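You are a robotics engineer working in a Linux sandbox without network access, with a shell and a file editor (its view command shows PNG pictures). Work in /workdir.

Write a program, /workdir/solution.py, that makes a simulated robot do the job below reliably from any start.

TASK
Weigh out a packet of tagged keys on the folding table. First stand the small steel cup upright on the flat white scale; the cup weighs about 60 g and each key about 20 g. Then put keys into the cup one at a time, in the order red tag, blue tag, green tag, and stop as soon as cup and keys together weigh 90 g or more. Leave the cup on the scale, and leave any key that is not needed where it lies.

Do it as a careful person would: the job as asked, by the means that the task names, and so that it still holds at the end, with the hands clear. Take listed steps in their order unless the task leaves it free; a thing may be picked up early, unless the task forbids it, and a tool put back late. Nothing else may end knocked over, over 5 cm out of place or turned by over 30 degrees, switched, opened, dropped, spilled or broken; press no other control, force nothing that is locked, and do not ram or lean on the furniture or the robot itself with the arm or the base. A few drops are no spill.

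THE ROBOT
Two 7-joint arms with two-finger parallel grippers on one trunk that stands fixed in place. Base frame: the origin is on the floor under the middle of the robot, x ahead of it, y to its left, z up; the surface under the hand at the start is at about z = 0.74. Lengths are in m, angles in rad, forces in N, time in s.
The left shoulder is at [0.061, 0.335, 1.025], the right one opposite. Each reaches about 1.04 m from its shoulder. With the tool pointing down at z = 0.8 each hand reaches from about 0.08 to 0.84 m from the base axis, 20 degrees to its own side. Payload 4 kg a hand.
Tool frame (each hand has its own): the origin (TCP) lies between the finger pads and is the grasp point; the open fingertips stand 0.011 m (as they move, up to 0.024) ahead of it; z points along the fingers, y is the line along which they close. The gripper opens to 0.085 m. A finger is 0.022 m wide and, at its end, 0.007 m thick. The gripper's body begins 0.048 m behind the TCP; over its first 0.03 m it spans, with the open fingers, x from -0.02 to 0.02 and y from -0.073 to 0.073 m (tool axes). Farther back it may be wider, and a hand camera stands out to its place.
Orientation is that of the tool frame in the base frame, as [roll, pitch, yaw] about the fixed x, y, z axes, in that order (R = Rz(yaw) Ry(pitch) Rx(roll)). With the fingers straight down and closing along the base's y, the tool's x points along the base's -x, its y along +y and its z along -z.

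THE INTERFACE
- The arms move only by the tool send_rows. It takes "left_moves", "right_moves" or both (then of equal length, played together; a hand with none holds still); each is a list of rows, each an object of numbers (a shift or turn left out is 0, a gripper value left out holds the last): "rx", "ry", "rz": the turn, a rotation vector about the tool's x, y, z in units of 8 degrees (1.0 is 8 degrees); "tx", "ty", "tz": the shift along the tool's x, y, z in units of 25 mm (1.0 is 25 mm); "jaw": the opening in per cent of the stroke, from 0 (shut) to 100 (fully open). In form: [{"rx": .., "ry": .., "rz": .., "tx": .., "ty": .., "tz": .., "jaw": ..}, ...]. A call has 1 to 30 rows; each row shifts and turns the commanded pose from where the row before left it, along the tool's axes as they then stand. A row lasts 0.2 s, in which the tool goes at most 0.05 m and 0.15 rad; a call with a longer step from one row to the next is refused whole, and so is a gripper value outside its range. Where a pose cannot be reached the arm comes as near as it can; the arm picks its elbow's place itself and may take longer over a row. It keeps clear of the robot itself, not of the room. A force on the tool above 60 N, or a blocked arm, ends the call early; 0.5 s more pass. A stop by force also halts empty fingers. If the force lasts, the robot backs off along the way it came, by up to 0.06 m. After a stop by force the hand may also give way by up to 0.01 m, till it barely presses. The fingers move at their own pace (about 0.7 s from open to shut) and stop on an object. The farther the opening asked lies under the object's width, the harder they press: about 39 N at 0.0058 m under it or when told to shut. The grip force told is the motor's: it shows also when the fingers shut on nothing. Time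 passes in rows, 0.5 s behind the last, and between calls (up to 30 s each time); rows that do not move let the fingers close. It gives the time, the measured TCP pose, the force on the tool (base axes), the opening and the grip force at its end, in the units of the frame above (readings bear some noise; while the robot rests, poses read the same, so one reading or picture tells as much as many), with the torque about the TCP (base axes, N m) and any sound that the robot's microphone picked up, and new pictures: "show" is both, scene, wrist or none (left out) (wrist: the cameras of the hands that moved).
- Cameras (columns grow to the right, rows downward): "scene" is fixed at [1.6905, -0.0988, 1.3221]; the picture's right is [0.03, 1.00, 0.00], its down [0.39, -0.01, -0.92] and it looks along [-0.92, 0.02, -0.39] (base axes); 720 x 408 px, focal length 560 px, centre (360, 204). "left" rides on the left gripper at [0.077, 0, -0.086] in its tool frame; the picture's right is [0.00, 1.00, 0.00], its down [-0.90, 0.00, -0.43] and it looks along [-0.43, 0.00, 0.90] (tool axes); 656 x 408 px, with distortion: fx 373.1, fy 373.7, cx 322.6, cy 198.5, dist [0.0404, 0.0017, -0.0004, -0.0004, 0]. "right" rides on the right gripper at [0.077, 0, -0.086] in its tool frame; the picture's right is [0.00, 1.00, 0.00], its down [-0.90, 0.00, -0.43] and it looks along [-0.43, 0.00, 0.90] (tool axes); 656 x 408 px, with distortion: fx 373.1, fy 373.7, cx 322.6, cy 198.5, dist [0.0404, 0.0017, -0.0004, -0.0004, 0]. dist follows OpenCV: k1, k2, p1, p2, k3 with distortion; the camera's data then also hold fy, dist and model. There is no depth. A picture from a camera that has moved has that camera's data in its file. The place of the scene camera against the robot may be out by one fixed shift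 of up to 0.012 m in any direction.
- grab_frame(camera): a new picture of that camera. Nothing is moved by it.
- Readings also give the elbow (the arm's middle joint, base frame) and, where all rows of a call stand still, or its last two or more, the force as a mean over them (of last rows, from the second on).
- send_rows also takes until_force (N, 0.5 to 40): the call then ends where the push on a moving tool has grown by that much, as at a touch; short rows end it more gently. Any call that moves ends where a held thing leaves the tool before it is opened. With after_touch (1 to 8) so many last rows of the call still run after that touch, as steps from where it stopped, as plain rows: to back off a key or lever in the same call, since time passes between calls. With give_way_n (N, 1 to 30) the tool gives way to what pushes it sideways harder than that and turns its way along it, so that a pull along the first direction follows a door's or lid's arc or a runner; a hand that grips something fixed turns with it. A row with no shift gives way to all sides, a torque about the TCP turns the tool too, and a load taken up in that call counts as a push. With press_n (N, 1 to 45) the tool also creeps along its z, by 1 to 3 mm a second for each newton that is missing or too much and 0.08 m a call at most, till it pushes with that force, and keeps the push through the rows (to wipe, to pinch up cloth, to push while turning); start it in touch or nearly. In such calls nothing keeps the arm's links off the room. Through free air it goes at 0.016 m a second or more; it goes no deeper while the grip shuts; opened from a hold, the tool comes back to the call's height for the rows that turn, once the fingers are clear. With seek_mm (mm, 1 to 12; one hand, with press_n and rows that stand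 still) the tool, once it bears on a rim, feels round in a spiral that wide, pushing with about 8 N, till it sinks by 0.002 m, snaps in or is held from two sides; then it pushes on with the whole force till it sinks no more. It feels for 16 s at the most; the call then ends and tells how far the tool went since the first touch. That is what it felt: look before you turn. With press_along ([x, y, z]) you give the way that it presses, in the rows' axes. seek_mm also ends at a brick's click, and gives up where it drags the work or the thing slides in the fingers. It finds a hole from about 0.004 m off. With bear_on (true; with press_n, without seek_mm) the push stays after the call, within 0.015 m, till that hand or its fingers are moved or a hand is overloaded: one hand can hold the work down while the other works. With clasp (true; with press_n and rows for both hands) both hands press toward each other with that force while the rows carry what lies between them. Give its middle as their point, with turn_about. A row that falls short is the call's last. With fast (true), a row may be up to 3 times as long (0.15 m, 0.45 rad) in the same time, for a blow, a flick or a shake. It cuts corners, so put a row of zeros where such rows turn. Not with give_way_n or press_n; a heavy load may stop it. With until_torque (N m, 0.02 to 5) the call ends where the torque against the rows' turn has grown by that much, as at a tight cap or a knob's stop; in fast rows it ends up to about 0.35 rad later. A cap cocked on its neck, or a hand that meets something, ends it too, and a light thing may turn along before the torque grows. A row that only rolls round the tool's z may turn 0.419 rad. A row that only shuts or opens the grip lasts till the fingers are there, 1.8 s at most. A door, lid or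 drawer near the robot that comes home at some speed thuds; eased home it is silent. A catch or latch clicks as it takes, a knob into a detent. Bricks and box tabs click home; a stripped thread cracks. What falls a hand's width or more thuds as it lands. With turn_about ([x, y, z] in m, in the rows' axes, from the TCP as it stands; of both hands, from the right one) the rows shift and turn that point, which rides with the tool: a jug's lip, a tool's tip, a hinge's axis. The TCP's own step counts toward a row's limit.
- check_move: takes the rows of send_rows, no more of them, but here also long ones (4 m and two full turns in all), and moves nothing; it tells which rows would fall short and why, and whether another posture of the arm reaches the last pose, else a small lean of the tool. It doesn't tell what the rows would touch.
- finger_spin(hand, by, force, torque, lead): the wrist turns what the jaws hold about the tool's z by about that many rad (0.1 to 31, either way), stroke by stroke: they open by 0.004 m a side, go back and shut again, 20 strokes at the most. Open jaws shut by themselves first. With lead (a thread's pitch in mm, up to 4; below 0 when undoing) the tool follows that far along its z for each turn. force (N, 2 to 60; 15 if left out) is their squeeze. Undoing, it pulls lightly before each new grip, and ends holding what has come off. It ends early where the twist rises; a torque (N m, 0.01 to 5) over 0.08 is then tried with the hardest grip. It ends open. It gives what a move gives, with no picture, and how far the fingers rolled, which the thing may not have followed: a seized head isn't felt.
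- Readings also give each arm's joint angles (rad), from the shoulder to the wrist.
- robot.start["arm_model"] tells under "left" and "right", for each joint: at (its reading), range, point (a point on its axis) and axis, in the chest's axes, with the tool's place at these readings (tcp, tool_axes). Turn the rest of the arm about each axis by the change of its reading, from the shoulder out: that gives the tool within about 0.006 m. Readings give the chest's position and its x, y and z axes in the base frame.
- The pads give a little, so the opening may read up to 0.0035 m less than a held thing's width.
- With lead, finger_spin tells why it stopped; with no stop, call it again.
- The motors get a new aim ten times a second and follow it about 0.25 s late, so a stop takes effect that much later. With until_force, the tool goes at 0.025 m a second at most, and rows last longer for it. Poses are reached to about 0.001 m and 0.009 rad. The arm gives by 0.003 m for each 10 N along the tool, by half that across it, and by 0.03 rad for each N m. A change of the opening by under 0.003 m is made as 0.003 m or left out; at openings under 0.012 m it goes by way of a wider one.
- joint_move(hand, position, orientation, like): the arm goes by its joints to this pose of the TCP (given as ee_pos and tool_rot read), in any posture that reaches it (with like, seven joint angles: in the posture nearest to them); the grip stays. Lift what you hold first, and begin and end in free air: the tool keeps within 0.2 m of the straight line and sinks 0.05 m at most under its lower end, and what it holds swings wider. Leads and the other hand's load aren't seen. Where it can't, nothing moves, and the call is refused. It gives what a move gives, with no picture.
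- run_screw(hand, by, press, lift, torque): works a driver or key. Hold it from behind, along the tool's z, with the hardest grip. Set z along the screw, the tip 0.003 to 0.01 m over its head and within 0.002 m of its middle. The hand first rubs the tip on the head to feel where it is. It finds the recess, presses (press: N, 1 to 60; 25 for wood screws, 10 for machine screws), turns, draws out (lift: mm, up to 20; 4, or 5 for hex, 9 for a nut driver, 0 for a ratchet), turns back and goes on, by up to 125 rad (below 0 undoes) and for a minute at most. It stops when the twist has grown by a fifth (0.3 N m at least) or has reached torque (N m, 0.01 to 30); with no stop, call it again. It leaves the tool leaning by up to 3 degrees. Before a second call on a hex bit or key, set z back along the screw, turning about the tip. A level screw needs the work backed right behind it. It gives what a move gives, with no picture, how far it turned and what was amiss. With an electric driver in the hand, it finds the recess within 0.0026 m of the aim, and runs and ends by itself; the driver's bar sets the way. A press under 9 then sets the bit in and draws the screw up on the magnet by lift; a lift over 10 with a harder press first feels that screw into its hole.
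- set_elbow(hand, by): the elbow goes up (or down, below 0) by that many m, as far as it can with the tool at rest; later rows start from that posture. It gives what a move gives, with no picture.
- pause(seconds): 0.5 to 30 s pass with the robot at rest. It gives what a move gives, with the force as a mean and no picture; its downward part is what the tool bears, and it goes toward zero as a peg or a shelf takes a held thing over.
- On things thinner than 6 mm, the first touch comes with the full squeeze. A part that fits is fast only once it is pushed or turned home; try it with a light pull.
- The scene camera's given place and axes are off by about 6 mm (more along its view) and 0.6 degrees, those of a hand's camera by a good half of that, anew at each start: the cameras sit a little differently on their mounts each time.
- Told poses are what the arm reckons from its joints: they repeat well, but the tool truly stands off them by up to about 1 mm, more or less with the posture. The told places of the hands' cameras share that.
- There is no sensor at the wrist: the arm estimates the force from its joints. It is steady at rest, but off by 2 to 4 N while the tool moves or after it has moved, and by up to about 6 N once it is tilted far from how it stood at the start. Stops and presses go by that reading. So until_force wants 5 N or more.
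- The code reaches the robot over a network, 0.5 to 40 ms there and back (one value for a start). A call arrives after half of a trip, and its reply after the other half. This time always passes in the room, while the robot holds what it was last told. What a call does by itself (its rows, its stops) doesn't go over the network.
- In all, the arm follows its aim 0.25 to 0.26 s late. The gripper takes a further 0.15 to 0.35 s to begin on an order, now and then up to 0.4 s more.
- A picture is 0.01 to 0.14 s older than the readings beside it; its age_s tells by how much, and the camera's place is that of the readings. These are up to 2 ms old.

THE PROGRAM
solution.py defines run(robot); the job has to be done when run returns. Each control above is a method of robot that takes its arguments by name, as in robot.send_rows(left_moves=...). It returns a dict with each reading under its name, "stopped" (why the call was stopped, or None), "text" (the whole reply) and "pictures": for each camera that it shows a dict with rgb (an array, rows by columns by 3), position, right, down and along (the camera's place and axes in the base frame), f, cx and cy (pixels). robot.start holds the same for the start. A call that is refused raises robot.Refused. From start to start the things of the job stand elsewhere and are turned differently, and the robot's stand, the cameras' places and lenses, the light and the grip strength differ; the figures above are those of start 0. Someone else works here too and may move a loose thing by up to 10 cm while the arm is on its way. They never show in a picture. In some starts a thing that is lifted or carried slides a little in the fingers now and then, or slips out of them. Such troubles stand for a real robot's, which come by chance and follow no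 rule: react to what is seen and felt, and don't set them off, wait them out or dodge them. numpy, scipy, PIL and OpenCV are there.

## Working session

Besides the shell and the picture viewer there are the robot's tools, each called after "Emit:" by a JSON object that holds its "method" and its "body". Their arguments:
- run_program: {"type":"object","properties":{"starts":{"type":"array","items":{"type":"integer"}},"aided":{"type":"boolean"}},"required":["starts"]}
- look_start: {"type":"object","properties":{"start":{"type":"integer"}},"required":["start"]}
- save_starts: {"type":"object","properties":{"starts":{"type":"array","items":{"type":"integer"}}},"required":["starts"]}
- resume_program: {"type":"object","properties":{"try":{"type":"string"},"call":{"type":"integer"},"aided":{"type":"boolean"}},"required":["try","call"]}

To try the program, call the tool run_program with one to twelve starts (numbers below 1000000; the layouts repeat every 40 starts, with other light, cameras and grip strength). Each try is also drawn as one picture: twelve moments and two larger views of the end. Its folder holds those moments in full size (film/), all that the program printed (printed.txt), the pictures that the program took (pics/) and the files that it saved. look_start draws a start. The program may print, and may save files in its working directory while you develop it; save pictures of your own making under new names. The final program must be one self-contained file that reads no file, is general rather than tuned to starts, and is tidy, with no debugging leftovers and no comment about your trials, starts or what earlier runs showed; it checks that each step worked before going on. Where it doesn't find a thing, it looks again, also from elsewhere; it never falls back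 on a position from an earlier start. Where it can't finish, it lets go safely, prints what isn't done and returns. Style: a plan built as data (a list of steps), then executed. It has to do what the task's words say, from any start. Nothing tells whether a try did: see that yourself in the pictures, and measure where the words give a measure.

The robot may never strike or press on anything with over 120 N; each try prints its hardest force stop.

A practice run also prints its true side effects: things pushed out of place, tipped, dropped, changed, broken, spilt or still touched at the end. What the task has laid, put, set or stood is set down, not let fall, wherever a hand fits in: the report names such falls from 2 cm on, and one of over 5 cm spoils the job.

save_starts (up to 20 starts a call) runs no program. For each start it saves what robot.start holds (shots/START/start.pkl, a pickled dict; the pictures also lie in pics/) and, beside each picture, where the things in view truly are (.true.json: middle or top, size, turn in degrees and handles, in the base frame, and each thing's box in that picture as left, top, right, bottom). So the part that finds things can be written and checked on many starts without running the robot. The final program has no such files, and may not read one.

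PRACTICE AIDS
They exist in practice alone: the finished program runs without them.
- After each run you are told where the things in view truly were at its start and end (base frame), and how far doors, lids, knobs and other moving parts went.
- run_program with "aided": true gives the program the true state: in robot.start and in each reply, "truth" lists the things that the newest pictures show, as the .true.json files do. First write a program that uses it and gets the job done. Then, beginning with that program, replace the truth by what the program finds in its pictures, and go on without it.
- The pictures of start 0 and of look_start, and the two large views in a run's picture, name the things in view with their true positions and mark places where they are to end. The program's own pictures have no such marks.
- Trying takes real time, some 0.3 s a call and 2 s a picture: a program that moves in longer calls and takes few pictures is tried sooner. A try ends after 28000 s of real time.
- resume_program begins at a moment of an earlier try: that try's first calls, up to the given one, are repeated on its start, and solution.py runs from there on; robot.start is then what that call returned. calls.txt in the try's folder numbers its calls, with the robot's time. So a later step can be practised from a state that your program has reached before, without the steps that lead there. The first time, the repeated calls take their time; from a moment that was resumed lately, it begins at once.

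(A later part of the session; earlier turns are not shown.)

Emit:
{"method": "run_program", "body": {"starts": [149,152,156,157,158,159,160,161]}}

```text
start 149: the program ran to its end; ended at 363 s after 206 calls; force stops 0; side effects: none; picture: runs/017_start149/film.png
truly, at the start (base frame, m): steel cup middle [0.75, -0.35, 0.787], turned -90.0 degrees; packing scale pan top [0.788, -0.12, 0.758], turned -90.0 degrees; house key with tag middle [0.628, -0.182, 0.744], turned 0.0 degrees; house key with tag middle [0.722, 0.008, 0.744], turned 106.0 degrees; white kettle lid middle [0.553, -0.421, 0.963], turned to -0.0 degrees (shut 0.0, open 82.0); white kettle middle [0.527, -0.411, 0.862], turned 160.0 degrees; white kettle switch middle [0.538, -0.312, 0.786], turned to 0.0 degrees (shut 0.0, open 14.0); kettle base plug middle [0.7, -0.588, 0.93], turned 180.0 degrees; kettle base middle [0.557, -0.421, 0.759], turned 160.0 degrees; kettle base cord middle [0.648, -0.549, 0.824]; wicker tray middle [0.62, -0.415, 0.767], turned -90.0 degrees; house key with tag middle [0.494, -0.07, 0.744], turned -90.0 degrees; packing scale tare button middle [0.684, -0.175, 0.759], slid to -0.0 (shut 0.0, open 0.002)
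truly, at the end (base frame, m): steel cup middle [0.787, -0.119, 0.797], turned -26.0 degrees; packing scale pan top [0.788, -0.12, 0.758], turned -90.0 degrees; house key with tag middle [0.791, -0.122, 0.806], turned -121.0 degrees; house key with tag middle [0.785, -0.12, 0.809], turned -122.0 degrees; white kettle lid middle [0.553, -0.421, 0.963], turned to -0.0 degrees (shut 0.0, open 82.0); white kettle middle [0.527, -0.411, 0.862], turned 160.0 degrees; white kettle switch middle [0.538, -0.312, 0.786], turned to 0.0 degrees (shut 0.0, open 14.0); kettle base middle [0.557, -0.421, 0.759], turned 160.0 degrees
truly, parts that move: white kettle lid turns from 0 (shut) to 82 (open) degrees: -0 at the start, -0 to -0 on the way, -0 at the end; white kettle switch turns from 0 (shut) to 14 (open) degrees: 0 at the start, 0 to 0 on the way, 0 at the end; packing scale tare button slides from 0 (shut) to 2 (open) mm: -0 at the start, -0 to -0 on the way, -0 at the end
The cup with 0 keys weighs 60 g.
Setback in 'put the red key in the cup, if it is needed': it was not felt under the fingers
dropped red edge [-0.107  0.138  0.008] -65
Setback in 'put the red key in the cup, if it is needed': chaos
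The cup with 0 keys weighs 60 g.
The cup with 1 keys weighs 76 g.
dropped blue edge [-0.116  0.072  0.008] -115
Setback in 'put the blue key in the cup, if it is needed': chaos
The cup with 1 keys weighs 76 g.
Setback in 'put the blue key in the cup, if it is needed': the left hand was stopped in row 7 (left hand): the held thing left the tool; the commanded pose is now the measured one
The cup with 1 keys weighs 76 g.
The cup with 2 keys weighs 92 g.

start 152: the program ran to its end; ended at 311 s after 178 calls; force stops 0; side effects: none; picture: runs/017_start152/film.png
truly, at the start (base frame, m): steel cup middle [0.75, -0.35, 0.787], turned -90.0 degrees; packing scale pan top [0.788, -0.12, 0.758], turned -90.0 degrees; house key with tag middle [0.59, -0.087, 0.744], turned -162.0 degrees; house key with tag middle [0.655, 0.046, 0.744], turned 94.0 degrees; white kettle lid middle [0.553, -0.421, 0.963], turned to -0.0 degrees (shut 0.0, open 82.0); white kettle middle [0.527, -0.411, 0.862], turned 160.0 degrees; house key with tag middle [0.494, -0.07, 0.744], turned -90.0 degrees; white kettle switch middle [0.538, -0.312, 0.786], turned to 0.0 degrees (shut 0.0, open 14.0); kettle base middle [0.557, -0.421, 0.759], turned 160.0 degrees; kettle base plug middle [0.7, -0.588, 0.93], turned 180.0 degrees; wicker tray middle [0.62, -0.415, 0.767], turned -90.0 degrees; kettle base cord middle [0.648, -0.549, 0.824]; packing scale tare button middle [0.684, -0.175, 0.759], slid to -0.0 (shut 0.0, open 0.002)
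truly, at the end (base frame, m): steel cup middle [0.789, -0.113, 0.797], turned -30.0 degrees; packing scale pan top [0.788, -0.12, 0.758], turned -90.0 degrees; house key with tag middle [0.794, -0.113, 0.806], turned -68.0 degrees; house key with tag middle [0.788, -0.119, 0.809], turned -82.0 degrees; white kettle lid middle [0.553, -0.421, 0.963], turned to -0.0 degrees (shut 0.0, open 82.0); white kettle middle [0.527, -0.411, 0.862], turned 160.0 degrees; white kettle switch middle [0.538, -0.312, 0.786], turned to 0.0 degrees (shut 0.0, open 14.0); kettle base middle [0.557, -0.421, 0.759], turned 160.0 degrees
truly, parts that move: white kettle lid turns from 0 (shut) to 82 (open) degrees: -0 at the start, -0 to -0 on the way, -0 at the end; white kettle switch turns from 0 (shut) to 14 (open) degrees: 0 at the start, 0 to 0 on the way, 0 at the end; packing scale tare button slides from 0 (shut) to 2 (open) mm: -0 at the start, -0 to -0 on the way, -0 at the end
The cup with 0 keys weighs 60 g.
Setback in 'put the red key in the cup, if it is needed': the left hand fell short of its place
The cup with 0 keys weighs 60 g.
The cup with 1 keys weighs 76 g.
Setback in 'put the blue key in the cup, if it is needed': the left hand was stopped in row 4 (left hand): the held thing left the tool; the commanded pose is now the measured one
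The cup with 1 keys weighs 76 g.
dropped blue edge [-0.128  0.048  0.008] 152
Setback in 'put the blue key in the cup, if it is needed': chaos
The cup with 1 keys weighs 76 g.
The cup with 2 keys weighs 92 g.

start 156: the program ran to its end; ended at 279 s after 154 calls; force stops 0; side effects: none; picture: runs/017_start156/film.png
truly, at the start (base frame, m): steel cup middle [0.85, -0.3, 0.787], turned -90.0 degrees; packing scale pan top [0.888, -0.07, 0.758], turned -90.0 degrees; house key with tag middle [0.629, -0.138, 0.744], turned -21.0 degrees; house key with tag middle [0.701, 0.119, 0.744], turned 46.0 degrees; white kettle lid middle [0.653, -0.371, 0.963], turned to -0.0 degrees (shut 0.0, open 82.0); white kettle middle [0.627, -0.361, 0.862], turned 160.0 degrees; white kettle switch middle [0.638, -0.262, 0.786], turned to 0.0 degrees (shut 0.0, open 14.0); kettle base middle [0.657, -0.371, 0.759], turned 160.0 degrees; wicker tray middle [0.72, -0.365, 0.767], turned -90.0 degrees; house key with tag middle [0.594, -0.02, 0.744], turned -90.0 degrees; kettle base cord middle [0.748, -0.499, 0.824]; kettle base plug middle [0.8, -0.538, 0.93], turned 180.0 degrees
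truly, at the end (base frame, m): steel cup middle [0.888, -0.072, 0.797], turned -22.0 degrees; packing scale pan top [0.888, -0.07, 0.758], turned -90.0 degrees; house key with tag middle [0.893, -0.076, 0.806], turned -111.0 degrees; house key with tag middle [0.886, -0.074, 0.808], turned -115.0 degrees; white kettle lid middle [0.653, -0.371, 0.963], turned to -0.0 degrees (shut 0.0, open 82.0); white kettle middle [0.627, -0.361, 0.862], turned 160.0 degrees; white kettle switch middle [0.638, -0.262, 0.786], turned to 0.0 degrees (shut 0.0, open 14.0)
truly, parts that move: white kettle lid turns from 0 (shut) to 82 (open) degrees: -0 at the start, -0 to -0 on the way, -0 at the end; white kettle switch turns from 0 (shut) to 14 (open) degrees: 0 at the start, 0 to 0 on the way, 0 at the end; packing scale tare button slides from 0 (shut) to 2 (open) mm: -0 at the start, -0 to -0 on the way, -0 at the end
The cup with 0 keys weighs 60 g.
dropped red edge [-0.143  0.098  0.008] -62
Setback in 'put the red key in the cup, if it is needed': chaos
The cup with 0 keys weighs 60 g.
The cup with 1 keys weighs 76 g.
dropped blue edge [-0.145  0.055  0.008] 19
Setback in 'put the blue key in the cup, if it is needed': chaos
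The cup with 1 keys weighs 76 g.
The cup with 2 keys weighs 92 g.

start 157: the program ran to its end; ended at 168 s after 121 calls; force stops 0; side effects: none; picture: runs/017_start157/film.png
truly, at the start (base frame, m): steel cup middle [0.8, -0.25, 0.787], turned -90.0 degrees; packing scale pan top [0.838, -0.02, 0.758], turned -90.0 degrees; house key with tag middle [0.62, -0.067, 0.744], turned -160.0 degrees; house key with tag middle [0.64, 0.12, 0.744], turned -140.0 degrees; white kettle lid middle [0.603, -0.321, 0.963], turned to -0.0 degrees (shut 0.0, open 82.0); white kettle middle [0.577, -0.311, 0.862], turned 160.0 degrees; house key with tag middle [0.544, 0.03, 0.744], turned -90.0 degrees; white kettle switch middle [0.588, -0.212, 0.786], turned to 0.0 degrees (shut 0.0, open 14.0); kettle base middle [0.607, -0.321, 0.759], turned 160.0 degrees; kettle base plug middle [0.75, -0.488, 0.93], turned 180.0 degrees; kettle base cord middle [0.698, -0.449, 0.824]; wicker tray middle [0.67, -0.315, 0.767], turned -90.0 degrees
truly, at the end (base frame, m): steel cup middle [0.839, -0.024, 0.797], turned -75.0 degrees; packing scale pan top [0.838, -0.02, 0.758], turned -90.0 degrees; house key with tag middle [0.73, 0.077, 0.754], turned -108.0 degrees; house key with tag middle [0.64, 0.12, 0.744], turned -140.0 degrees; white kettle lid middle [0.603, -0.321, 0.963], turned to -0.0 degrees (shut 0.0, open 82.0); white kettle middle [0.577, -0.311, 0.862], turned 160.0 degrees; white kettle switch middle [0.588, -0.212, 0.786], turned to 0.0 degrees (shut 0.0, open 14.0); kettle base middle [0.607, -0.321, 0.759], turned 160.0 degrees
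truly, parts that move: white kettle lid turns from 0 (shut) to 82 (open) degrees: -0 at the start, -0 to -0 on the way, -0 at the end; white kettle switch turns from 0 (shut) to 14 (open) degrees: 0 at the start, 0 to 0 on the way, 0 at the end; packing scale tare button slides from 0 (shut) to 2 (open) mm: -0 at the start, -0 to -0 on the way, -0 at the end
The cup with 0 keys weighs 60 g.
dropped red edge [-0.066  0.09   0.008] -177
Setback in 'put the red key in the cup, if it is needed': chaos
The cup with 0 keys weighs 60 g.
Setback in 'put the red key in the cup, if it is needed': no hand can get at it
Setback in 'put the red key in the cup, if it is needed': no hand can get at it
Setback in 'put the red key in the cup, if it is needed': no hand can get at it
Setback in 'put the red key in the cup, if it is needed': no hand can get at it
Setback in 'put the red key in the cup, if it is needed': no hand can get at it
Setback in 'put the red key in the cup, if it is needed': no hand can get at it
Setback in 'put the red key in the cup, if it is needed': no hand can get at it
Not done: put the red key in the cup, if it is needed; put the blue key in the cup, if it is needed; put the green key in the cup, if it is needed

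start 158: the program ran to its end; ended at 279 s after 170 calls; force stops 0; side effects: none; picture: runs/017_start158/film.png
truly, at the start (base frame, m): steel cup middle [0.75, -0.3, 0.787], turned -90.0 degrees; packing scale pan top [0.788, -0.07, 0.758], turned -90.0 degrees; house key with tag middle [0.567, -0.125, 0.744], turned 156.0 degrees; house key with tag middle [0.623, 0.119, 0.744], turned 158.0 degrees; white kettle lid middle [0.553, -0.371, 0.963], turned to -0.0 degrees (shut 0.0, open 82.0); white kettle middle [0.527, -0.361, 0.862], turned 160.0 degrees; kettle base plug middle [0.7, -0.538, 0.93], turned 180.0 degrees; kettle base cord middle [0.648, -0.499, 0.824]; kettle base middle [0.557, -0.371, 0.759], turned 160.0 degrees; white kettle switch middle [0.538, -0.262, 0.786], turned to 0.0 degrees (shut 0.0, open 14.0); wicker tray middle [0.62, -0.365, 0.767], turned -90.0 degrees; house key with tag middle [0.494, -0.02, 0.744], turned -90.0 degrees
truly, at the end (base frame, m): steel cup middle [0.773, -0.062, 0.797], turned -86.0 degrees; packing scale pan top [0.788, -0.07, 0.758], turned -90.0 degrees; house key with tag middle [0.777, -0.065, 0.806], turned -123.0 degrees; house key with tag middle [0.773, -0.058, 0.809], turned -121.0 degrees; white kettle lid middle [0.553, -0.371, 0.963], turned to -0.0 degrees (shut 0.0, open 82.0); white kettle middle [0.527, -0.361, 0.862], turned 160.0 degrees; white kettle switch middle [0.538, -0.262, 0.786], turned to 0.0 degrees (shut 0.0, open 14.0); kettle base middle [0.557, -0.371, 0.759], turned 160.0 degrees; kettle base plug middle [0.7, -0.538, 0.93], turned 180.0 degrees; kettle base cord middle [0.648, -0.499, 0.824]; wicker tray middle [0.62, -0.365, 0.767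], turned -90.0 degrees
truly, parts that move: white kettle lid turns from 0 (shut) to 82 (open) degrees: -0 at the start, -0 to -0 on the way, -0 at the end; white kettle switch turns from 0 (shut) to 14 (open) degrees: 0 at the start, 0 to 0 on the way, 0 at the end; packing scale tare button slides from 0 (shut) to 2 (open) mm: -0 at the start, -0 to -0 on the way, -0 at the end
The cup with 0 keys weighs 60 g.
dropped red cup [-0.055  0.047  0.062] 147
Setback in 'put the red key in the cup, if it is needed': chaos
The cup with 0 keys weighs 60 g.
The cup with 1 keys weighs 76 g.
dropped blue edge [-0.133  0.044  0.008] 19
Setback in 'put the blue key in the cup, if it is needed': chaos
The cup with 1 keys weighs 76 g.
Setback in 'put the blue key in the cup, if it is needed': the left hand was stopped in row 5 (left hand): the held thing left the tool; the commanded pose is now the measured one
The cup with 1 keys weighs 76 g.
The cup with 2 keys weighs 92 g.

start 159: the program ran to its end; ended at 296 s after 163 calls; force stops 0; side effects: none; picture: runs/017_start159/film.png
truly, at the start (base frame, m): steel cup middle [0.8, -0.3, 0.787], turned -90.0 degrees; packing scale pan top [0.838, -0.07, 0.758], turned -90.0 degrees; house key with tag middle [0.57, -0.151, 0.744], turned -61.0 degrees; house key with tag middle [0.651, 0.025, 0.744], turned 41.0 degrees; white kettle lid middle [0.603, -0.371, 0.963], turned to -0.0 degrees (shut 0.0, open 82.0); white kettle middle [0.577, -0.361, 0.862], turned 160.0 degrees; white kettle switch middle [0.588, -0.262, 0.786], turned to 0.0 degrees (shut 0.0, open 14.0); kettle base middle [0.607, -0.371, 0.759], turned 160.0 degrees; wicker tray middle [0.67, -0.365, 0.767], turned -90.0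 degrees; kettle base plug middle [0.75, -0.538, 0.93], turned 180.0 degrees; kettle base cord middle [0.698, -0.499, 0.824]; house key with tag middle [0.544, -0.02, 0.744], turned -90.0 degrees; packing scale tare button middle [0.734, -0.125, 0.759], slid to -0.0 (shut 0.0, open 0.002)
truly, at the end (base frame, m): steel cup middle [0.837, -0.073, 0.797], turned -21.0 degrees; packing scale pan top [0.838, -0.07, 0.758], turned -90.0 degrees; house key with tag middle [0.841, -0.075, 0.806], turned -116.0 degrees; house key with tag middle [0.834, -0.074, 0.809], turned -117.0 degrees; white kettle lid middle [0.603, -0.371, 0.963], turned to -0.0 degrees (shut 0.0, open 82.0); white kettle middle [0.577, -0.361, 0.862], turned 160.0 degrees; white kettle switch middle [0.588, -0.262, 0.786], turned to 0.0 degrees (shut 0.0, open 14.0); kettle base middle [0.607, -0.371, 0.759], turned 160.0 degrees
truly, parts that move: white kettle lid turns from 0 (shut) to 82 (open) degrees: -0 at the start, -0 to -0 on the way, -0 at the end; white kettle switch turns from 0 (shut) to 14 (open) degrees: 0 at the start, 0 to 0 on the way, 0 at the end; packing scale tare button slides from 0 (shut) to 2 (open) mm: -0 at the start, -0 to -0 on the way, -0 at the end
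The cup with 0 keys weighs 60 g.
dropped red edge [-0.162  0.017  0.008] 28
Setback in 'put the red key in the cup, if it is needed': chaos
The cup with 0 keys weighs 60 g.
The cup with 1 keys weighs 76 g.
Setback in 'put the blue key in the cup, if it is needed': the left hand fell short of its place
The cup with 1 keys weighs 76 g.
The cup with 2 keys weighs 92 g.

start 160: the program ran to its end; ended at 310 s after 180 calls; force stops 0; side effects: none; picture: runs/017_start160/film.png
truly, at the start (base frame, m): steel cup middle [0.8, -0.25, 0.787], turned -90.0 degrees; packing scale pan top [0.838, -0.02, 0.758], turned -90.0 degrees; house key with tag middle [0.644, -0.012, 0.744], turned 14.0 degrees; house key with tag middle [0.736, 0.128, 0.744], turned 40.0 degrees; white kettle lid middle [0.603, -0.321, 0.963], turned to -0.0 degrees (shut 0.0, open 82.0); white kettle middle [0.577, -0.311, 0.862], turned 160.0 degrees; white kettle switch middle [0.588, -0.212, 0.786], turned to 0.0 degrees (shut 0.0, open 14.0); house key with tag middle [0.544, 0.03, 0.744], turned -90.0 degrees; kettle base middle [0.607, -0.321, 0.759], turned 160.0 degrees
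truly, at the end (base frame, m): steel cup middle [0.835, -0.02, 0.797], turned -75.0 degrees; packing scale pan top [0.838, -0.02, 0.758], turned -90.0 degrees; house key with tag middle [0.841, -0.022, 0.806], turned -113.0 degrees; house key with tag middle [0.832, -0.023, 0.808], turned -116.0 degrees; white kettle lid middle [0.603, -0.321, 0.963], turned to -0.0 degrees (shut 0.0, open 82.0); white kettle middle [0.577, -0.311, 0.862], turned 160.0 degrees; white kettle switch middle [0.588, -0.212, 0.786], turned to 0.0 degrees (shut 0.0, open 14.0); kettle base middle [0.607, -0.321, 0.759], turned 160.0 degrees
truly, parts that move: white kettle lid turns from 0 (shut) to 82 (open) degrees: -0 at the start, -0 to -0 on the way, -0 at the end; white kettle switch turns from 0 (shut) to 14 (open) degrees: 0 at the start, 0 to 0 on the way, 0 at the end; packing scale tare button slides from 0 (shut) to 2 (open) mm: -0 at the start, -0 to -0 on the way, -0 at the end
The cup with 0 keys weighs 60 g.
dropped red edge [-0.136  0.011  0.008] -63
Setback in 'put the red key in the cup, if it is needed': chaos
The cup with 0 keys weighs 60 g.
Setback in 'put the red key in the cup, if it is needed': it is no longer where it was
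The cup with 1 keys weighs 76 g.
dropped blue green [-0.287  0.057  0.002] -68
Setback in 'put the blue key in the cup, if it is needed': chaos
The cup with 1 keys weighs 76 g.
The cup with 2 keys weighs 92 g.

start 161: the program ran to its end; ended at 781 s after 381 calls; force stops 0; side effects: none; picture: runs/017_start161/film.png
truly, at the start (base frame, m): steel cup middle [0.8, -0.35, 0.787], turned -90.0 degrees; packing scale pan top [0.838, -0.12, 0.758], turned -90.0 degrees; house key with tag middle [0.614, -0.161, 0.744], turned -103.0 degrees; house key with tag middle [0.649, -0.061, 0.744], turned 7.0 degrees; white kettle lid middle [0.603, -0.421, 0.963], turned to -0.0 degrees (shut 0.0, open 82.0); white kettle middle [0.577, -0.411, 0.862], turned 160.0 degrees; white kettle switch middle [0.588, -0.312, 0.786], turned to 0.0 degrees (shut 0.0, open 14.0); kettle base middle [0.607, -0.421, 0.759], turned 160.0 degrees; wicker tray middle [0.67, -0.415, 0.767], turned -90.0 degrees; house key with tag middle [0.544, -0.07, 0.744], turned -90.0 degrees; kettle base plug middle [0.75, -0.588, 0.93], turned 180.0 degrees; kettle base cord middle [0.698, -0.549, 0.824]
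truly, at the end (base frame, m): steel cup middle [0.838, -0.117, 0.797], turned -24.0 degrees; packing scale pan top [0.838, -0.12, 0.758], turned -90.0 degrees; house key with tag middle [0.698, -0.073, 0.753], turned 180.0 degrees; house key with tag middle [0.649, -0.061, 0.744], turned 7.0 degrees; white kettle lid middle [0.603, -0.421, 0.963], turned to -0.0 degrees (shut 0.0, open 82.0); white kettle middle [0.577, -0.411, 0.862], turned 160.0 degrees; white kettle switch middle [0.588, -0.312, 0.786], turned to 0.0 degrees (shut 0.0, open 14.0); kettle base middle [0.607, -0.421, 0.759], turned 160.0 degrees
truly, parts that move: white kettle lid turns from 0 (shut) to 82 (open) degrees: -0 at the start, -0 to -0 on the way, -0 at the end; white kettle switch turns from 0 (shut) to 14 (open) degrees: 0 at the start, 0 to 0 on the way, 0 at the end; packing scale tare button slides from 0 (shut) to 2 (open) mm: -0 at the start, -0 to -0 on the way, -0 at the end
The cup with 0 keys weighs 60 g.
dropped red edge [-0.109  0.025  0.008] 104
Setback in 'put the red key in the cup, if it is needed': chaos
The cup with 0 keys weighs 60 g.
Setback in 'put the red key in the cup, if it is needed': it was not felt under the fingers
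Setback in 'put the red key in the cup, if it is needed': it was not felt under the fingers
Setback in 'put the red key in the cup, if it is needed': it was not felt under the fingers
Setback in 'put the red key in the cup, if it is needed': it was not felt under the fingers
Setback in 'put the red key in the cup, if it is needed': it was not felt under the fingers
Setback in 'put the red key in the cup, if it is needed': it was not felt under the fingers
Setback in 'put the red key in the cup, if it is needed': it was not felt under the fingers
Not done: put the red key in the cup, if it is needed; put the blue key in the cup, if it is needed; put the green key in the cup, if it is needed
```

```bash
cd /workdir && grep -n -E "plan|feel|slide_key|close_in|raised" runs/017_start149/log.txt | cut -c1-260 | head -24; echo; grep -n -E "plan|feel|slide_key|close_in|raised|weigh" runs/017_start161/log.txt | cut -c1-260 | sed -n 8,40p
```

```text
28:plan right -1.05 [ 0.7498 -0.3483  0.8042] hold [-0.    -0.    -0.022] [ 0.5    0.    -0.866] az -50 gap 0.085 roll -49 slide None
39:    feel True right t=78.7 p=[ 0.7879 -0.1196  0.813 ] z=[ 0.48  0.14 -0.86] gap=0.0729 elbow=[ 0.41 -0.28  1.26] q=[ 0.17  0.98 -0.22  1.22  0.39  0.44 -0.26] left=[0.0015 0.0001 0.014 ]
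45:plan none
46:plan left -0.85 [ 0.6229 -0.1493  0.773 ] hold [-0.0044 -0.0052  0.033 ] [ 0.222   0.2601 -0.9397] az -41 gap 0.0 roll 0 slide [-0.0536  0.045   0.    ]
50:plan none
51:plan left -0.85 [ 0.6229 -0.1491  0.773 ] hold [-0.0045 -0.0052  0.033 ] [ 0.224   0.2584 -0.9397] az -41 gap 0.0 roll 0 slide [-0.0536  0.045   0.    ]
53:    close_in DONE scale=[ 0.7691 -0.1197  0.758 ] cup=[ 0.7881 -0.12    0.836 ] keys={'blue': (array([0.6948, 0.0004, 0.74  ]), 17), 'green': (array([ 0.5214, -0.0698,  0.74  ]), 180)} packed={}
54:    feel False left t=109.2 p=[ 0.6231 -0.1491  0.7678] z=[ 0.26 -0.22 -0.94] gap=0.0000 elbow=[0.37 0.13 1.22] q=[ 0.58  1.09 -0.28  1.07  0.39  0.68 -0.22] left=[ 0.0002 -0.      0.0008]
55:    slide_key raised it was not felt under the fingers
60:plan left -1.41 [ 0.6106 -0.0659  0.7657] hold [-0.0125  0.      0.0257] [ 0.1736 -0.     -0.9848] az -86 gap 0.044 roll 130 slide None
63:plan left -1.45 [ 0.6107 -0.0641  0.7657] hold [-0.0125  0.      0.0257] [ 0.1736 -0.     -0.9848] az -87 gap 0.044 roll 129 slide None
65:    close_in DONE scale=[ 0.7691 -0.1197  0.758 ] cup=[ 0.7881 -0.12    0.836 ] keys={'blue': (array([0.6945, 0.0013, 0.74  ]), 16), 'green': (array([ 0.5233, -0.0689,  0.74  ]), -180)} packed={}
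67:    feel True left t=132.8 p=[ 0.6111 -0.0636  0.7632] z=[ 0.01 -0.17 -0.98] gap=0.0439 elbow=[0.37 0.12 1.22] q=[ 0.61  1.08  0.14  1.   -0.32  0.98 -2.01] left=[0.0004 0.0005 0.0114]
79:plan left -1.04 [0.6592 0.0291 0.7657] hold [-0.0075 -0.0002  0.0228] [-0.0543  0.0106 -0.9985] az -65 gap 0.044 roll 142 slide None
82:plan left -0.95 [0.6586 0.0313 0.7657] hold [-0.0077  0.0001  0.023 ] [-0.0407 -0.0023 -0.9992] az -65 gap 0.044 roll 142 slide None
84:    close_in DONE scale=[ 0.7698 -0.1201  0.758 ] cup=[ 0.7888 -0.1202  0.836 ] keys={'blue': (array([0.6961, 0.0004, 0.74  ]), 15), 'green': (array([ 0.5265, -0.0689,  0.74  ]), -174)} packed={}
86:    feel True left t=174.7 p=[0.659  0.0311 0.7631] z=[ 0.07 -0.16 -0.98] gap=0.0436 elbow=[0.38 0.14 1.23] q=[ 0.55  1.05  0.32  1.11 -0.49  0.93 -2.13] left=[ 0.0004 -0.0002  0.0113]
95:    feel False left t=193.1 p=[ 0.7861 -0.119   0.8576] z=[ 0.76 -0.47 -0.44] gap=0.0281 elbow=[0.35 0.11 1.23] q=[ 0.66  1.07  0.22  1.36  0.2  -0.41 -0.36] left=[-0.0002  0.0002  0.    ]
101:plan left -6.26 [0.7003 0.0029 0.7662] hold [0.006  0.0017 0.0262] [-0.     -0.0872 -0.9962] az -73 gap 0.037 roll -135 slide None
102:plan left -0.67 [0.6891 0.0027 0.773 ] hold [-0.0048  0.0048  0.033 ] [ 0.2419 -0.2418 -0.9397] az -28 gap 0.0 roll 0 slide [-0.0658  0.0239  0.    ]
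105:plan left -5.96 [0.6975 0.0026 0.7671] hold [0.0025 0.0017 0.0271] [ 0.1736 -0.0858 -0.9811] az -9 gap 0.037 roll -135 slide None
108:plan left -5.29 [0.6964 0.0018 0.7657] hold [0.0025 0.     0.0257] [ 0.1736 -0.     -0.9848] az 17 gap 0.037 roll -135 slide None
110:    close_in DONE scale=[ 0.7698 -0.1201  0.758 ] cup=[ 0.7894 -0.1203  0.836 ] keys={'green': (array([ 0.5265, -0.0689,  0.74  ]), -174)} packed={'red': -0.5350280493242677}
112:    feel True left t=223.6 p=[0.6957 0.0028 0.7641] z=[ 0.17  0.05 -0.98] gap=0.0376 elbow=[0.44 0.2  1.16] q=[ 0.34  1.25 -0.64  0.77  0.8   1.18  1.99] left=[-0.0007  0.001   0.0115]

60:    weigh DONE scale=[ 0.8184 -0.1178  0.758 ] cup=[ 0.8375 -0.1167  0.836 ] keys={'blue': (array([ 0.6452, -0.0304,  0.74  ]), -83), 'green': (array([ 0.5732, -0.065 ,  0.74  ]), -179), 'red': (array([ 0.694 , -0.0978,  0.754 ]), 90)} packed={}
61:plan left -1.77 [ 0.6923 -0.0939  0.793 ] hold [ 0.0039  0.039  -0.0016] [-0.1945 -0.9397  0.2813] az -34 gap 0.0 roll 0 slide [-0.0263 -0.0096  0.    ]
65:plan left -1.77 [ 0.6923 -0.0939  0.793 ] hold [ 0.0039  0.039  -0.0016] [-0.1945 -0.9397  0.2813] az -34 gap 0.0 roll 0 slide [-0.0263 -0.0096  0.    ]
67:    close_in DONE scale=[ 0.8184 -0.1178  0.758 ] cup=[ 0.8375 -0.1167  0.836 ] keys={'blue': (array([ 0.6457, -0.032 ,  0.74  ]), -83), 'green': (array([ 0.5732, -0.065 ,  0.74  ]), -179)} packed={}
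68:    feel False left t=147.5 p=[ 0.6912 -0.0949  0.7863] z=[ 0.28 -0.19 -0.94] gap=0.0000 elbow=[0.4  0.16 1.21] q=[ 0.48  1.12 -0.31  0.93  0.38  0.79 -0.19] left=[-0.0011 -0.001  -0.0007]
69:    slide_key raised it was not felt under the fingers
74:plan left -3.18 [ 0.693  -0.0937  0.7852] hold [ 0.0063 -0.023   0.0299] [-0.2965  0.5617 -0.7724] az -54 gap 0.0 roll -20 slide [-0.028  0.     0.   ]
77:plan left -3.2 [ 0.6838 -0.0961  0.7834] hold [ 0.0035 -0.0189  0.0347] [-0.1594  0.2149 -0.9635] az -14 gap 0.0 roll 20 slide [-0.028  0.     0.   ]
80:plan left -3.22 [ 0.684  -0.0967  0.7835] hold [ 0.0034 -0.0166  0.0354] [-0.161   0.1576 -0.9743] az -14 gap 0.0 roll 20 slide [-0.028  0.     0.   ]
82:    close_in DONE scale=[ 0.8184 -0.1178  0.758 ] cup=[ 0.8375 -0.1167  0.836 ] keys={'blue': (array([ 0.6461, -0.0317,  0.74  ]), -84), 'green': (array([ 0.5727, -0.0704,  0.74  ]), -179)} packed={}
83:    feel True left t=174.3 p=[ 0.6843 -0.0957  0.7787] z=[ 0.62 -0.16 -0.76] gap=0.0000 elbow=[0.29 0.05 1.24] q=[ 0.89  1.03  0.34  1.38  0.43  0.15 -0.96] left=[0.0003 0.001  0.0012]
85:    slide_key DONE scale=[ 0.8184 -0.1178  0.758 ] cup=[ 0.8375 -0.1167  0.836 ] keys={'blue': (array([ 0.6461, -0.0317,  0.74  ]), -84), 'green': (array([ 0.5727, -0.0704,  0.74  ]), -179)} packed={}
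89:plan left -3.04 [ 0.693  -0.0934  0.7861] hold [ 0.0056 -0.0242  0.0295] [-0.2769  0.5903 -0.7582] az -54 gap 0.0 roll -20 slide [-0.028  0.     0.   ]
92:plan left -3.24 [ 0.6924 -0.094   0.7847] hold [ 0.0066 -0.025   0.0288] [-0.3024  0.605  -0.7366] az -54 gap 0.0 roll -20 slide [-0.028  0.     0.   ]
94:    close_in DONE scale=[ 0.8184 -0.1178  0.758 ] cup=[ 0.8375 -0.1167  0.836 ] keys={'blue': (array([ 0.6462, -0.0319,  0.74  ]), -84), 'green': (array([ 0.5722, -0.07  ,  0.74  ]), -179)} packed={}
95:    feel True left t=198.1 p=[ 0.6918 -0.0943  0.7839] z=[ 0.2  -0.27 -0.94] gap=0.0000 elbow=[0.42 0.19 1.19] q=[ 0.38  1.17 -0.46  0.88  0.37  0.84  0.24] left=[-0.0006 -0.0003  0.0052]
97:    slide_key DONE scale=[ 0.8184 -0.1178  0.758 ] cup=[ 0.8375 -0.1167  0.836 ] keys={'blue': (array([ 0.6462, -0.0319,  0.74  ]), -84), 'green': (array([ 0.5722, -0.07  ,  0.74  ]), -179)} packed={}
101:plan left -3.2 [ 0.6903 -0.0981  0.7853] hold [ 0.0022 -0.0218  0.0317] [-0.0949  0.4912 -0.8659] az -14 gap 0.0 roll 20 slide [-0.028  0.     0.   ]
104:plan left -3.2 [ 0.6903 -0.0981  0.7853] hold [ 0.0022 -0.0218  0.0317] [-0.0949  0.4912 -0.8659] az -14 gap 0.0 roll 20 slide [-0.028  0.     0.   ]
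106:    close_in DONE scale=[ 0.8184 -0.1178  0.758 ] cup=[ 0.8375 -0.1167  0.836 ] keys={'blue': (array([ 0.6456, -0.0324,  0.74  ]), -83), 'green': (array([ 0.5721, -0.0702,  0.74  ]), -179)} packed={}
107:    feel True left t=222.4 p=[ 0.6904 -0.0985  0.7851] z=[ 0.33 -0.08 -0.94] gap=0.0000 elbow=[0.37 0.11 1.21] q=[ 0.62  1.12 -0.08  0.89  0.28  0.83 -0.56] left=[ 0.0001 -0.0004  0.0058]
109:    slide_key DONE scale=[ 0.8184 -0.1178  0.758 ] cup=[ 0.8375 -0.1167  0.836 ] keys={'blue': (array([ 0.6456, -0.0324,  0.74  ]), -83), 'green': (array([ 0.5721, -0.0702,  0.74  ]), -179)} packed={}
113:plan left -3.19 [ 0.686  -0.0926  0.784 ] hold [ 0.0075 -0.0177  0.0341] [-0.3631  0.2123 -0.9072] az -34 gap 0.0 roll 0 slide [-0.028  0.     0.   ]
116:plan left -3.27 [ 0.6862 -0.0931  0.7836] hold [ 0.0076 -0.0178  0.034 ] [-0.3669  0.2158 -0.9049] az -34 gap 0.0 roll 0 slide [-0.028  0.     0.   ]
118:    close_in DONE scale=[ 0.8184 -0.1178  0.758 ] cup=[ 0.8375 -0.1167  0.836 ] keys={'blue': (array([ 0.6454, -0.0327,  0.74  ]), -83), 'green': (array([ 0.5721, -0.0703,  0.74  ]), -180)} packed={}
119:    feel True left t=244.3 p=[ 0.6869 -0.0923  0.7801] z=[ 0.53 -0.36 -0.76] gap=0.0000 elbow=[0.36 0.14 1.26] q=[ 0.59  0.99 -0.01  1.44  0.35  0.01 -0.34] left=[0.0007 0.0008 0.0025]
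121:    slide_key DONE scale=[ 0.8184 -0.1178  0.758 ] cup=[ 0.8375 -0.1167  0.836 ] keys={'blue': (array([ 0.6454, -0.0327,  0.74  ]), -83), 'green': (array([ 0.5721, -0.0703,  0.74  ]), -180)} packed={}
125:plan left -3.03 [ 0.6917 -0.1003  0.7873] hold [-0.0004 -0.0214  0.032 ] [ 0.0273  0.4779 -0.878 ] az 6 gap 0.0 roll 40 slide [-0.028  0.     0.   ]
128:plan left -3.03 [ 0.6917 -0.1003  0.7873] hold [-0.0004 -0.0214  0.032 ] [ 0.0273  0.4779 -0.878 ] az 6 gap 0.0 roll 40 slide [-0.028  0.     0.   ]
130:    close_in DONE scale=[ 0.8184 -0.1178  0.758 ] cup=[ 0.8375 -0.1167  0.836 ] keys={'blue': (array([ 0.6458, -0.0324,  0.74  ]), -83), 'green': (array([ 0.5723, -0.0701,  0.74  ]), -180)} packed={}
131:    feel True left t=269.1 p=[ 0.6912 -0.1012  0.7851] z=[ 0.34  0.04 -0.94] gap=0.0000 elbow=[0.35 0.07 1.18] q=[ 0.73  1.18  0.1   0.73  0.19  0.98 -0.89] left=[-0.0005 -0.0009  0.0038]
133:    slide_key DONE scale=[ 0.8184 -0.1178  0.758 ] cup=[ 0.8375 -0.1167  0.836 ] keys={'blue': (array([ 0.6458, -0.0324,  0.74  ]), -83), 'green': (array([ 0.5723, -0.0701,  0.74  ]), -180)} packed={}
137:plan left -3.27 [ 0.6839 -0.1012  0.7837] hold [-0.0005 -0.0165  0.0357] [ 0.0546  0.1515 -0.987 ] az 6 gap 0.0 roll 41 slide [-0.028  0.     0.   ]
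```

```bash
cd /workdir && grep -n -E "weigh|seek_key" runs/017_start157/log.txt | cut -c1-260 | head; ls runs/017_start157/pics/*.png | tail -12 | xargs -n1 basename | tr '\n' ' '; echo; ls runs/017_start161/pics/*.png | sed -n 20,40p | xargs -n1 basename | tr '\n' ' '; echo; ls runs/017_start149/pics/*.png | sed -n 18,30p | xargs -n1 basename | tr '\n' ' '
```

```text
45:    weigh DONE scale=[ 0.8213 -0.0205  0.758 ] cup=[ 0.8409 -0.0246  0.836 ] keys={'red': (array([ 0.631 , -0.0942,  0.74  ]), 109), 'blue': (array([0.661, 0.096, 0.74 ]), 129), 'green': (array([0.5748, 0.0288, 0.74  ]), 179)} packed={}
61:    weigh DONE scale=[ 0.8213 -0.0205  0.758 ] cup=[ 0.8411 -0.0246  0.836 ] keys={'blue': (array([0.661, 0.096, 0.74 ]), 129), 'green': (array([0.5748, 0.0288, 0.74  ]), 179)} packed={}
64:    seek_key DONE scale=[ 0.8213 -0.0205  0.758 ] cup=[ 0.8411 -0.0246  0.836 ] keys={'blue': (array([0.6603, 0.0981, 0.74  ]), 129), 'green': (array([0.5748, 0.0288, 0.74  ]), 179), 'red': (array([0.7612, 0.075 , 0.754 ]), -174)} packed={}
70:    seek_key DONE scale=[ 0.8213 -0.0205  0.758 ] cup=[ 0.8411 -0.0246  0.836 ] keys={'blue': (array([0.6606, 0.098 , 0.74  ]), 129), 'green': (array([0.5748, 0.0288, 0.74  ]), 179), 'red': (array([0.7612, 0.0747, 0.754 ]), -174)} packed={}
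76:    seek_key DONE scale=[ 0.8213 -0.0205  0.758 ] cup=[ 0.8411 -0.0246  0.836 ] keys={'blue': (array([0.6603, 0.0979, 0.74  ]), 129), 'green': (array([0.5748, 0.0288, 0.74  ]), 179), 'red': (array([0.7612, 0.0746, 0.754 ]), -174)} packed={}
82:    seek_key DONE scale=[ 0.8213 -0.0205  0.758 ] cup=[ 0.8411 -0.0246  0.836 ] keys={'blue': (array([0.6606, 0.0977, 0.74  ]), 129), 'green': (array([0.5748, 0.0288, 0.74  ]), 179), 'red': (array([0.7615, 0.0744, 0.754 ]), -174)} packed={}
88:    seek_key DONE scale=[ 0.8213 -0.0205  0.758 ] cup=[ 0.8411 -0.0246  0.836 ] keys={'blue': (array([0.6607, 0.0975, 0.74  ]), 129), 'green': (array([0.5748, 0.0288, 0.74  ]), 179), 'red': (array([0.7614, 0.0744, 0.754 ]), -174)} packed={}
94:    seek_key DONE scale=[ 0.8213 -0.0205  0.758 ] cup=[ 0.8411 -0.0246  0.836 ] keys={'blue': (array([0.6603, 0.0977, 0.74  ]), 129), 'green': (array([0.5782, 0.0312, 0.74  ]), -179), 'red': (array([0.761 , 0.0743, 0.754 ]), -174)} packed={}
100:    seek_key DONE scale=[ 0.8213 -0.0205  0.758 ] cup=[ 0.8411 -0.0246  0.836 ] keys={'blue': (array([0.6607, 0.0979, 0.74  ]), 129), 'green': (array([0.5782, 0.0312, 0.74  ]), -179), 'red': (array([0.7614, 0.0749, 0.754 ]), -175)} packed={}
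106:    seek_key DONE scale=[ 0.8213 -0.0205  0.758 ] cup=[ 0.8411 -0.0246  0.836 ] keys={'blue': (array([0.6605, 0.0978, 0.74  ]), 129), 'green': (array([0.5782, 0.0312, 0.74  ]), -179), 'red': (array([0.7614, 0.0746, 0.754 ]), -174)} packed={}
074_left.png 079_left.png 082_left.png 099_left.png 102_left.png 108_left.png 113_left.png 119_left.png 124_left.png 130_left.png 135_left.png 141_left.png 
074_right.png 078_right.png 095_right.png 102_left.png 112_left.png 117_left.png 121_left.png 131_left.png 136_left.png 146_left.png 151_left.png 161_left.png 166_left.png 176_left.png 180_left.png 190_left.png 195_left.png 205_left.png 209_left.png 219_left.png 224_left.png 
058_right.png 069_right.png 077_left.png 088_left.png 093_left.png 096_left.png 113_left.png 116_left.png 121_left.png 124_left.png 134_left.png 144_left.png 149_left.png 
```

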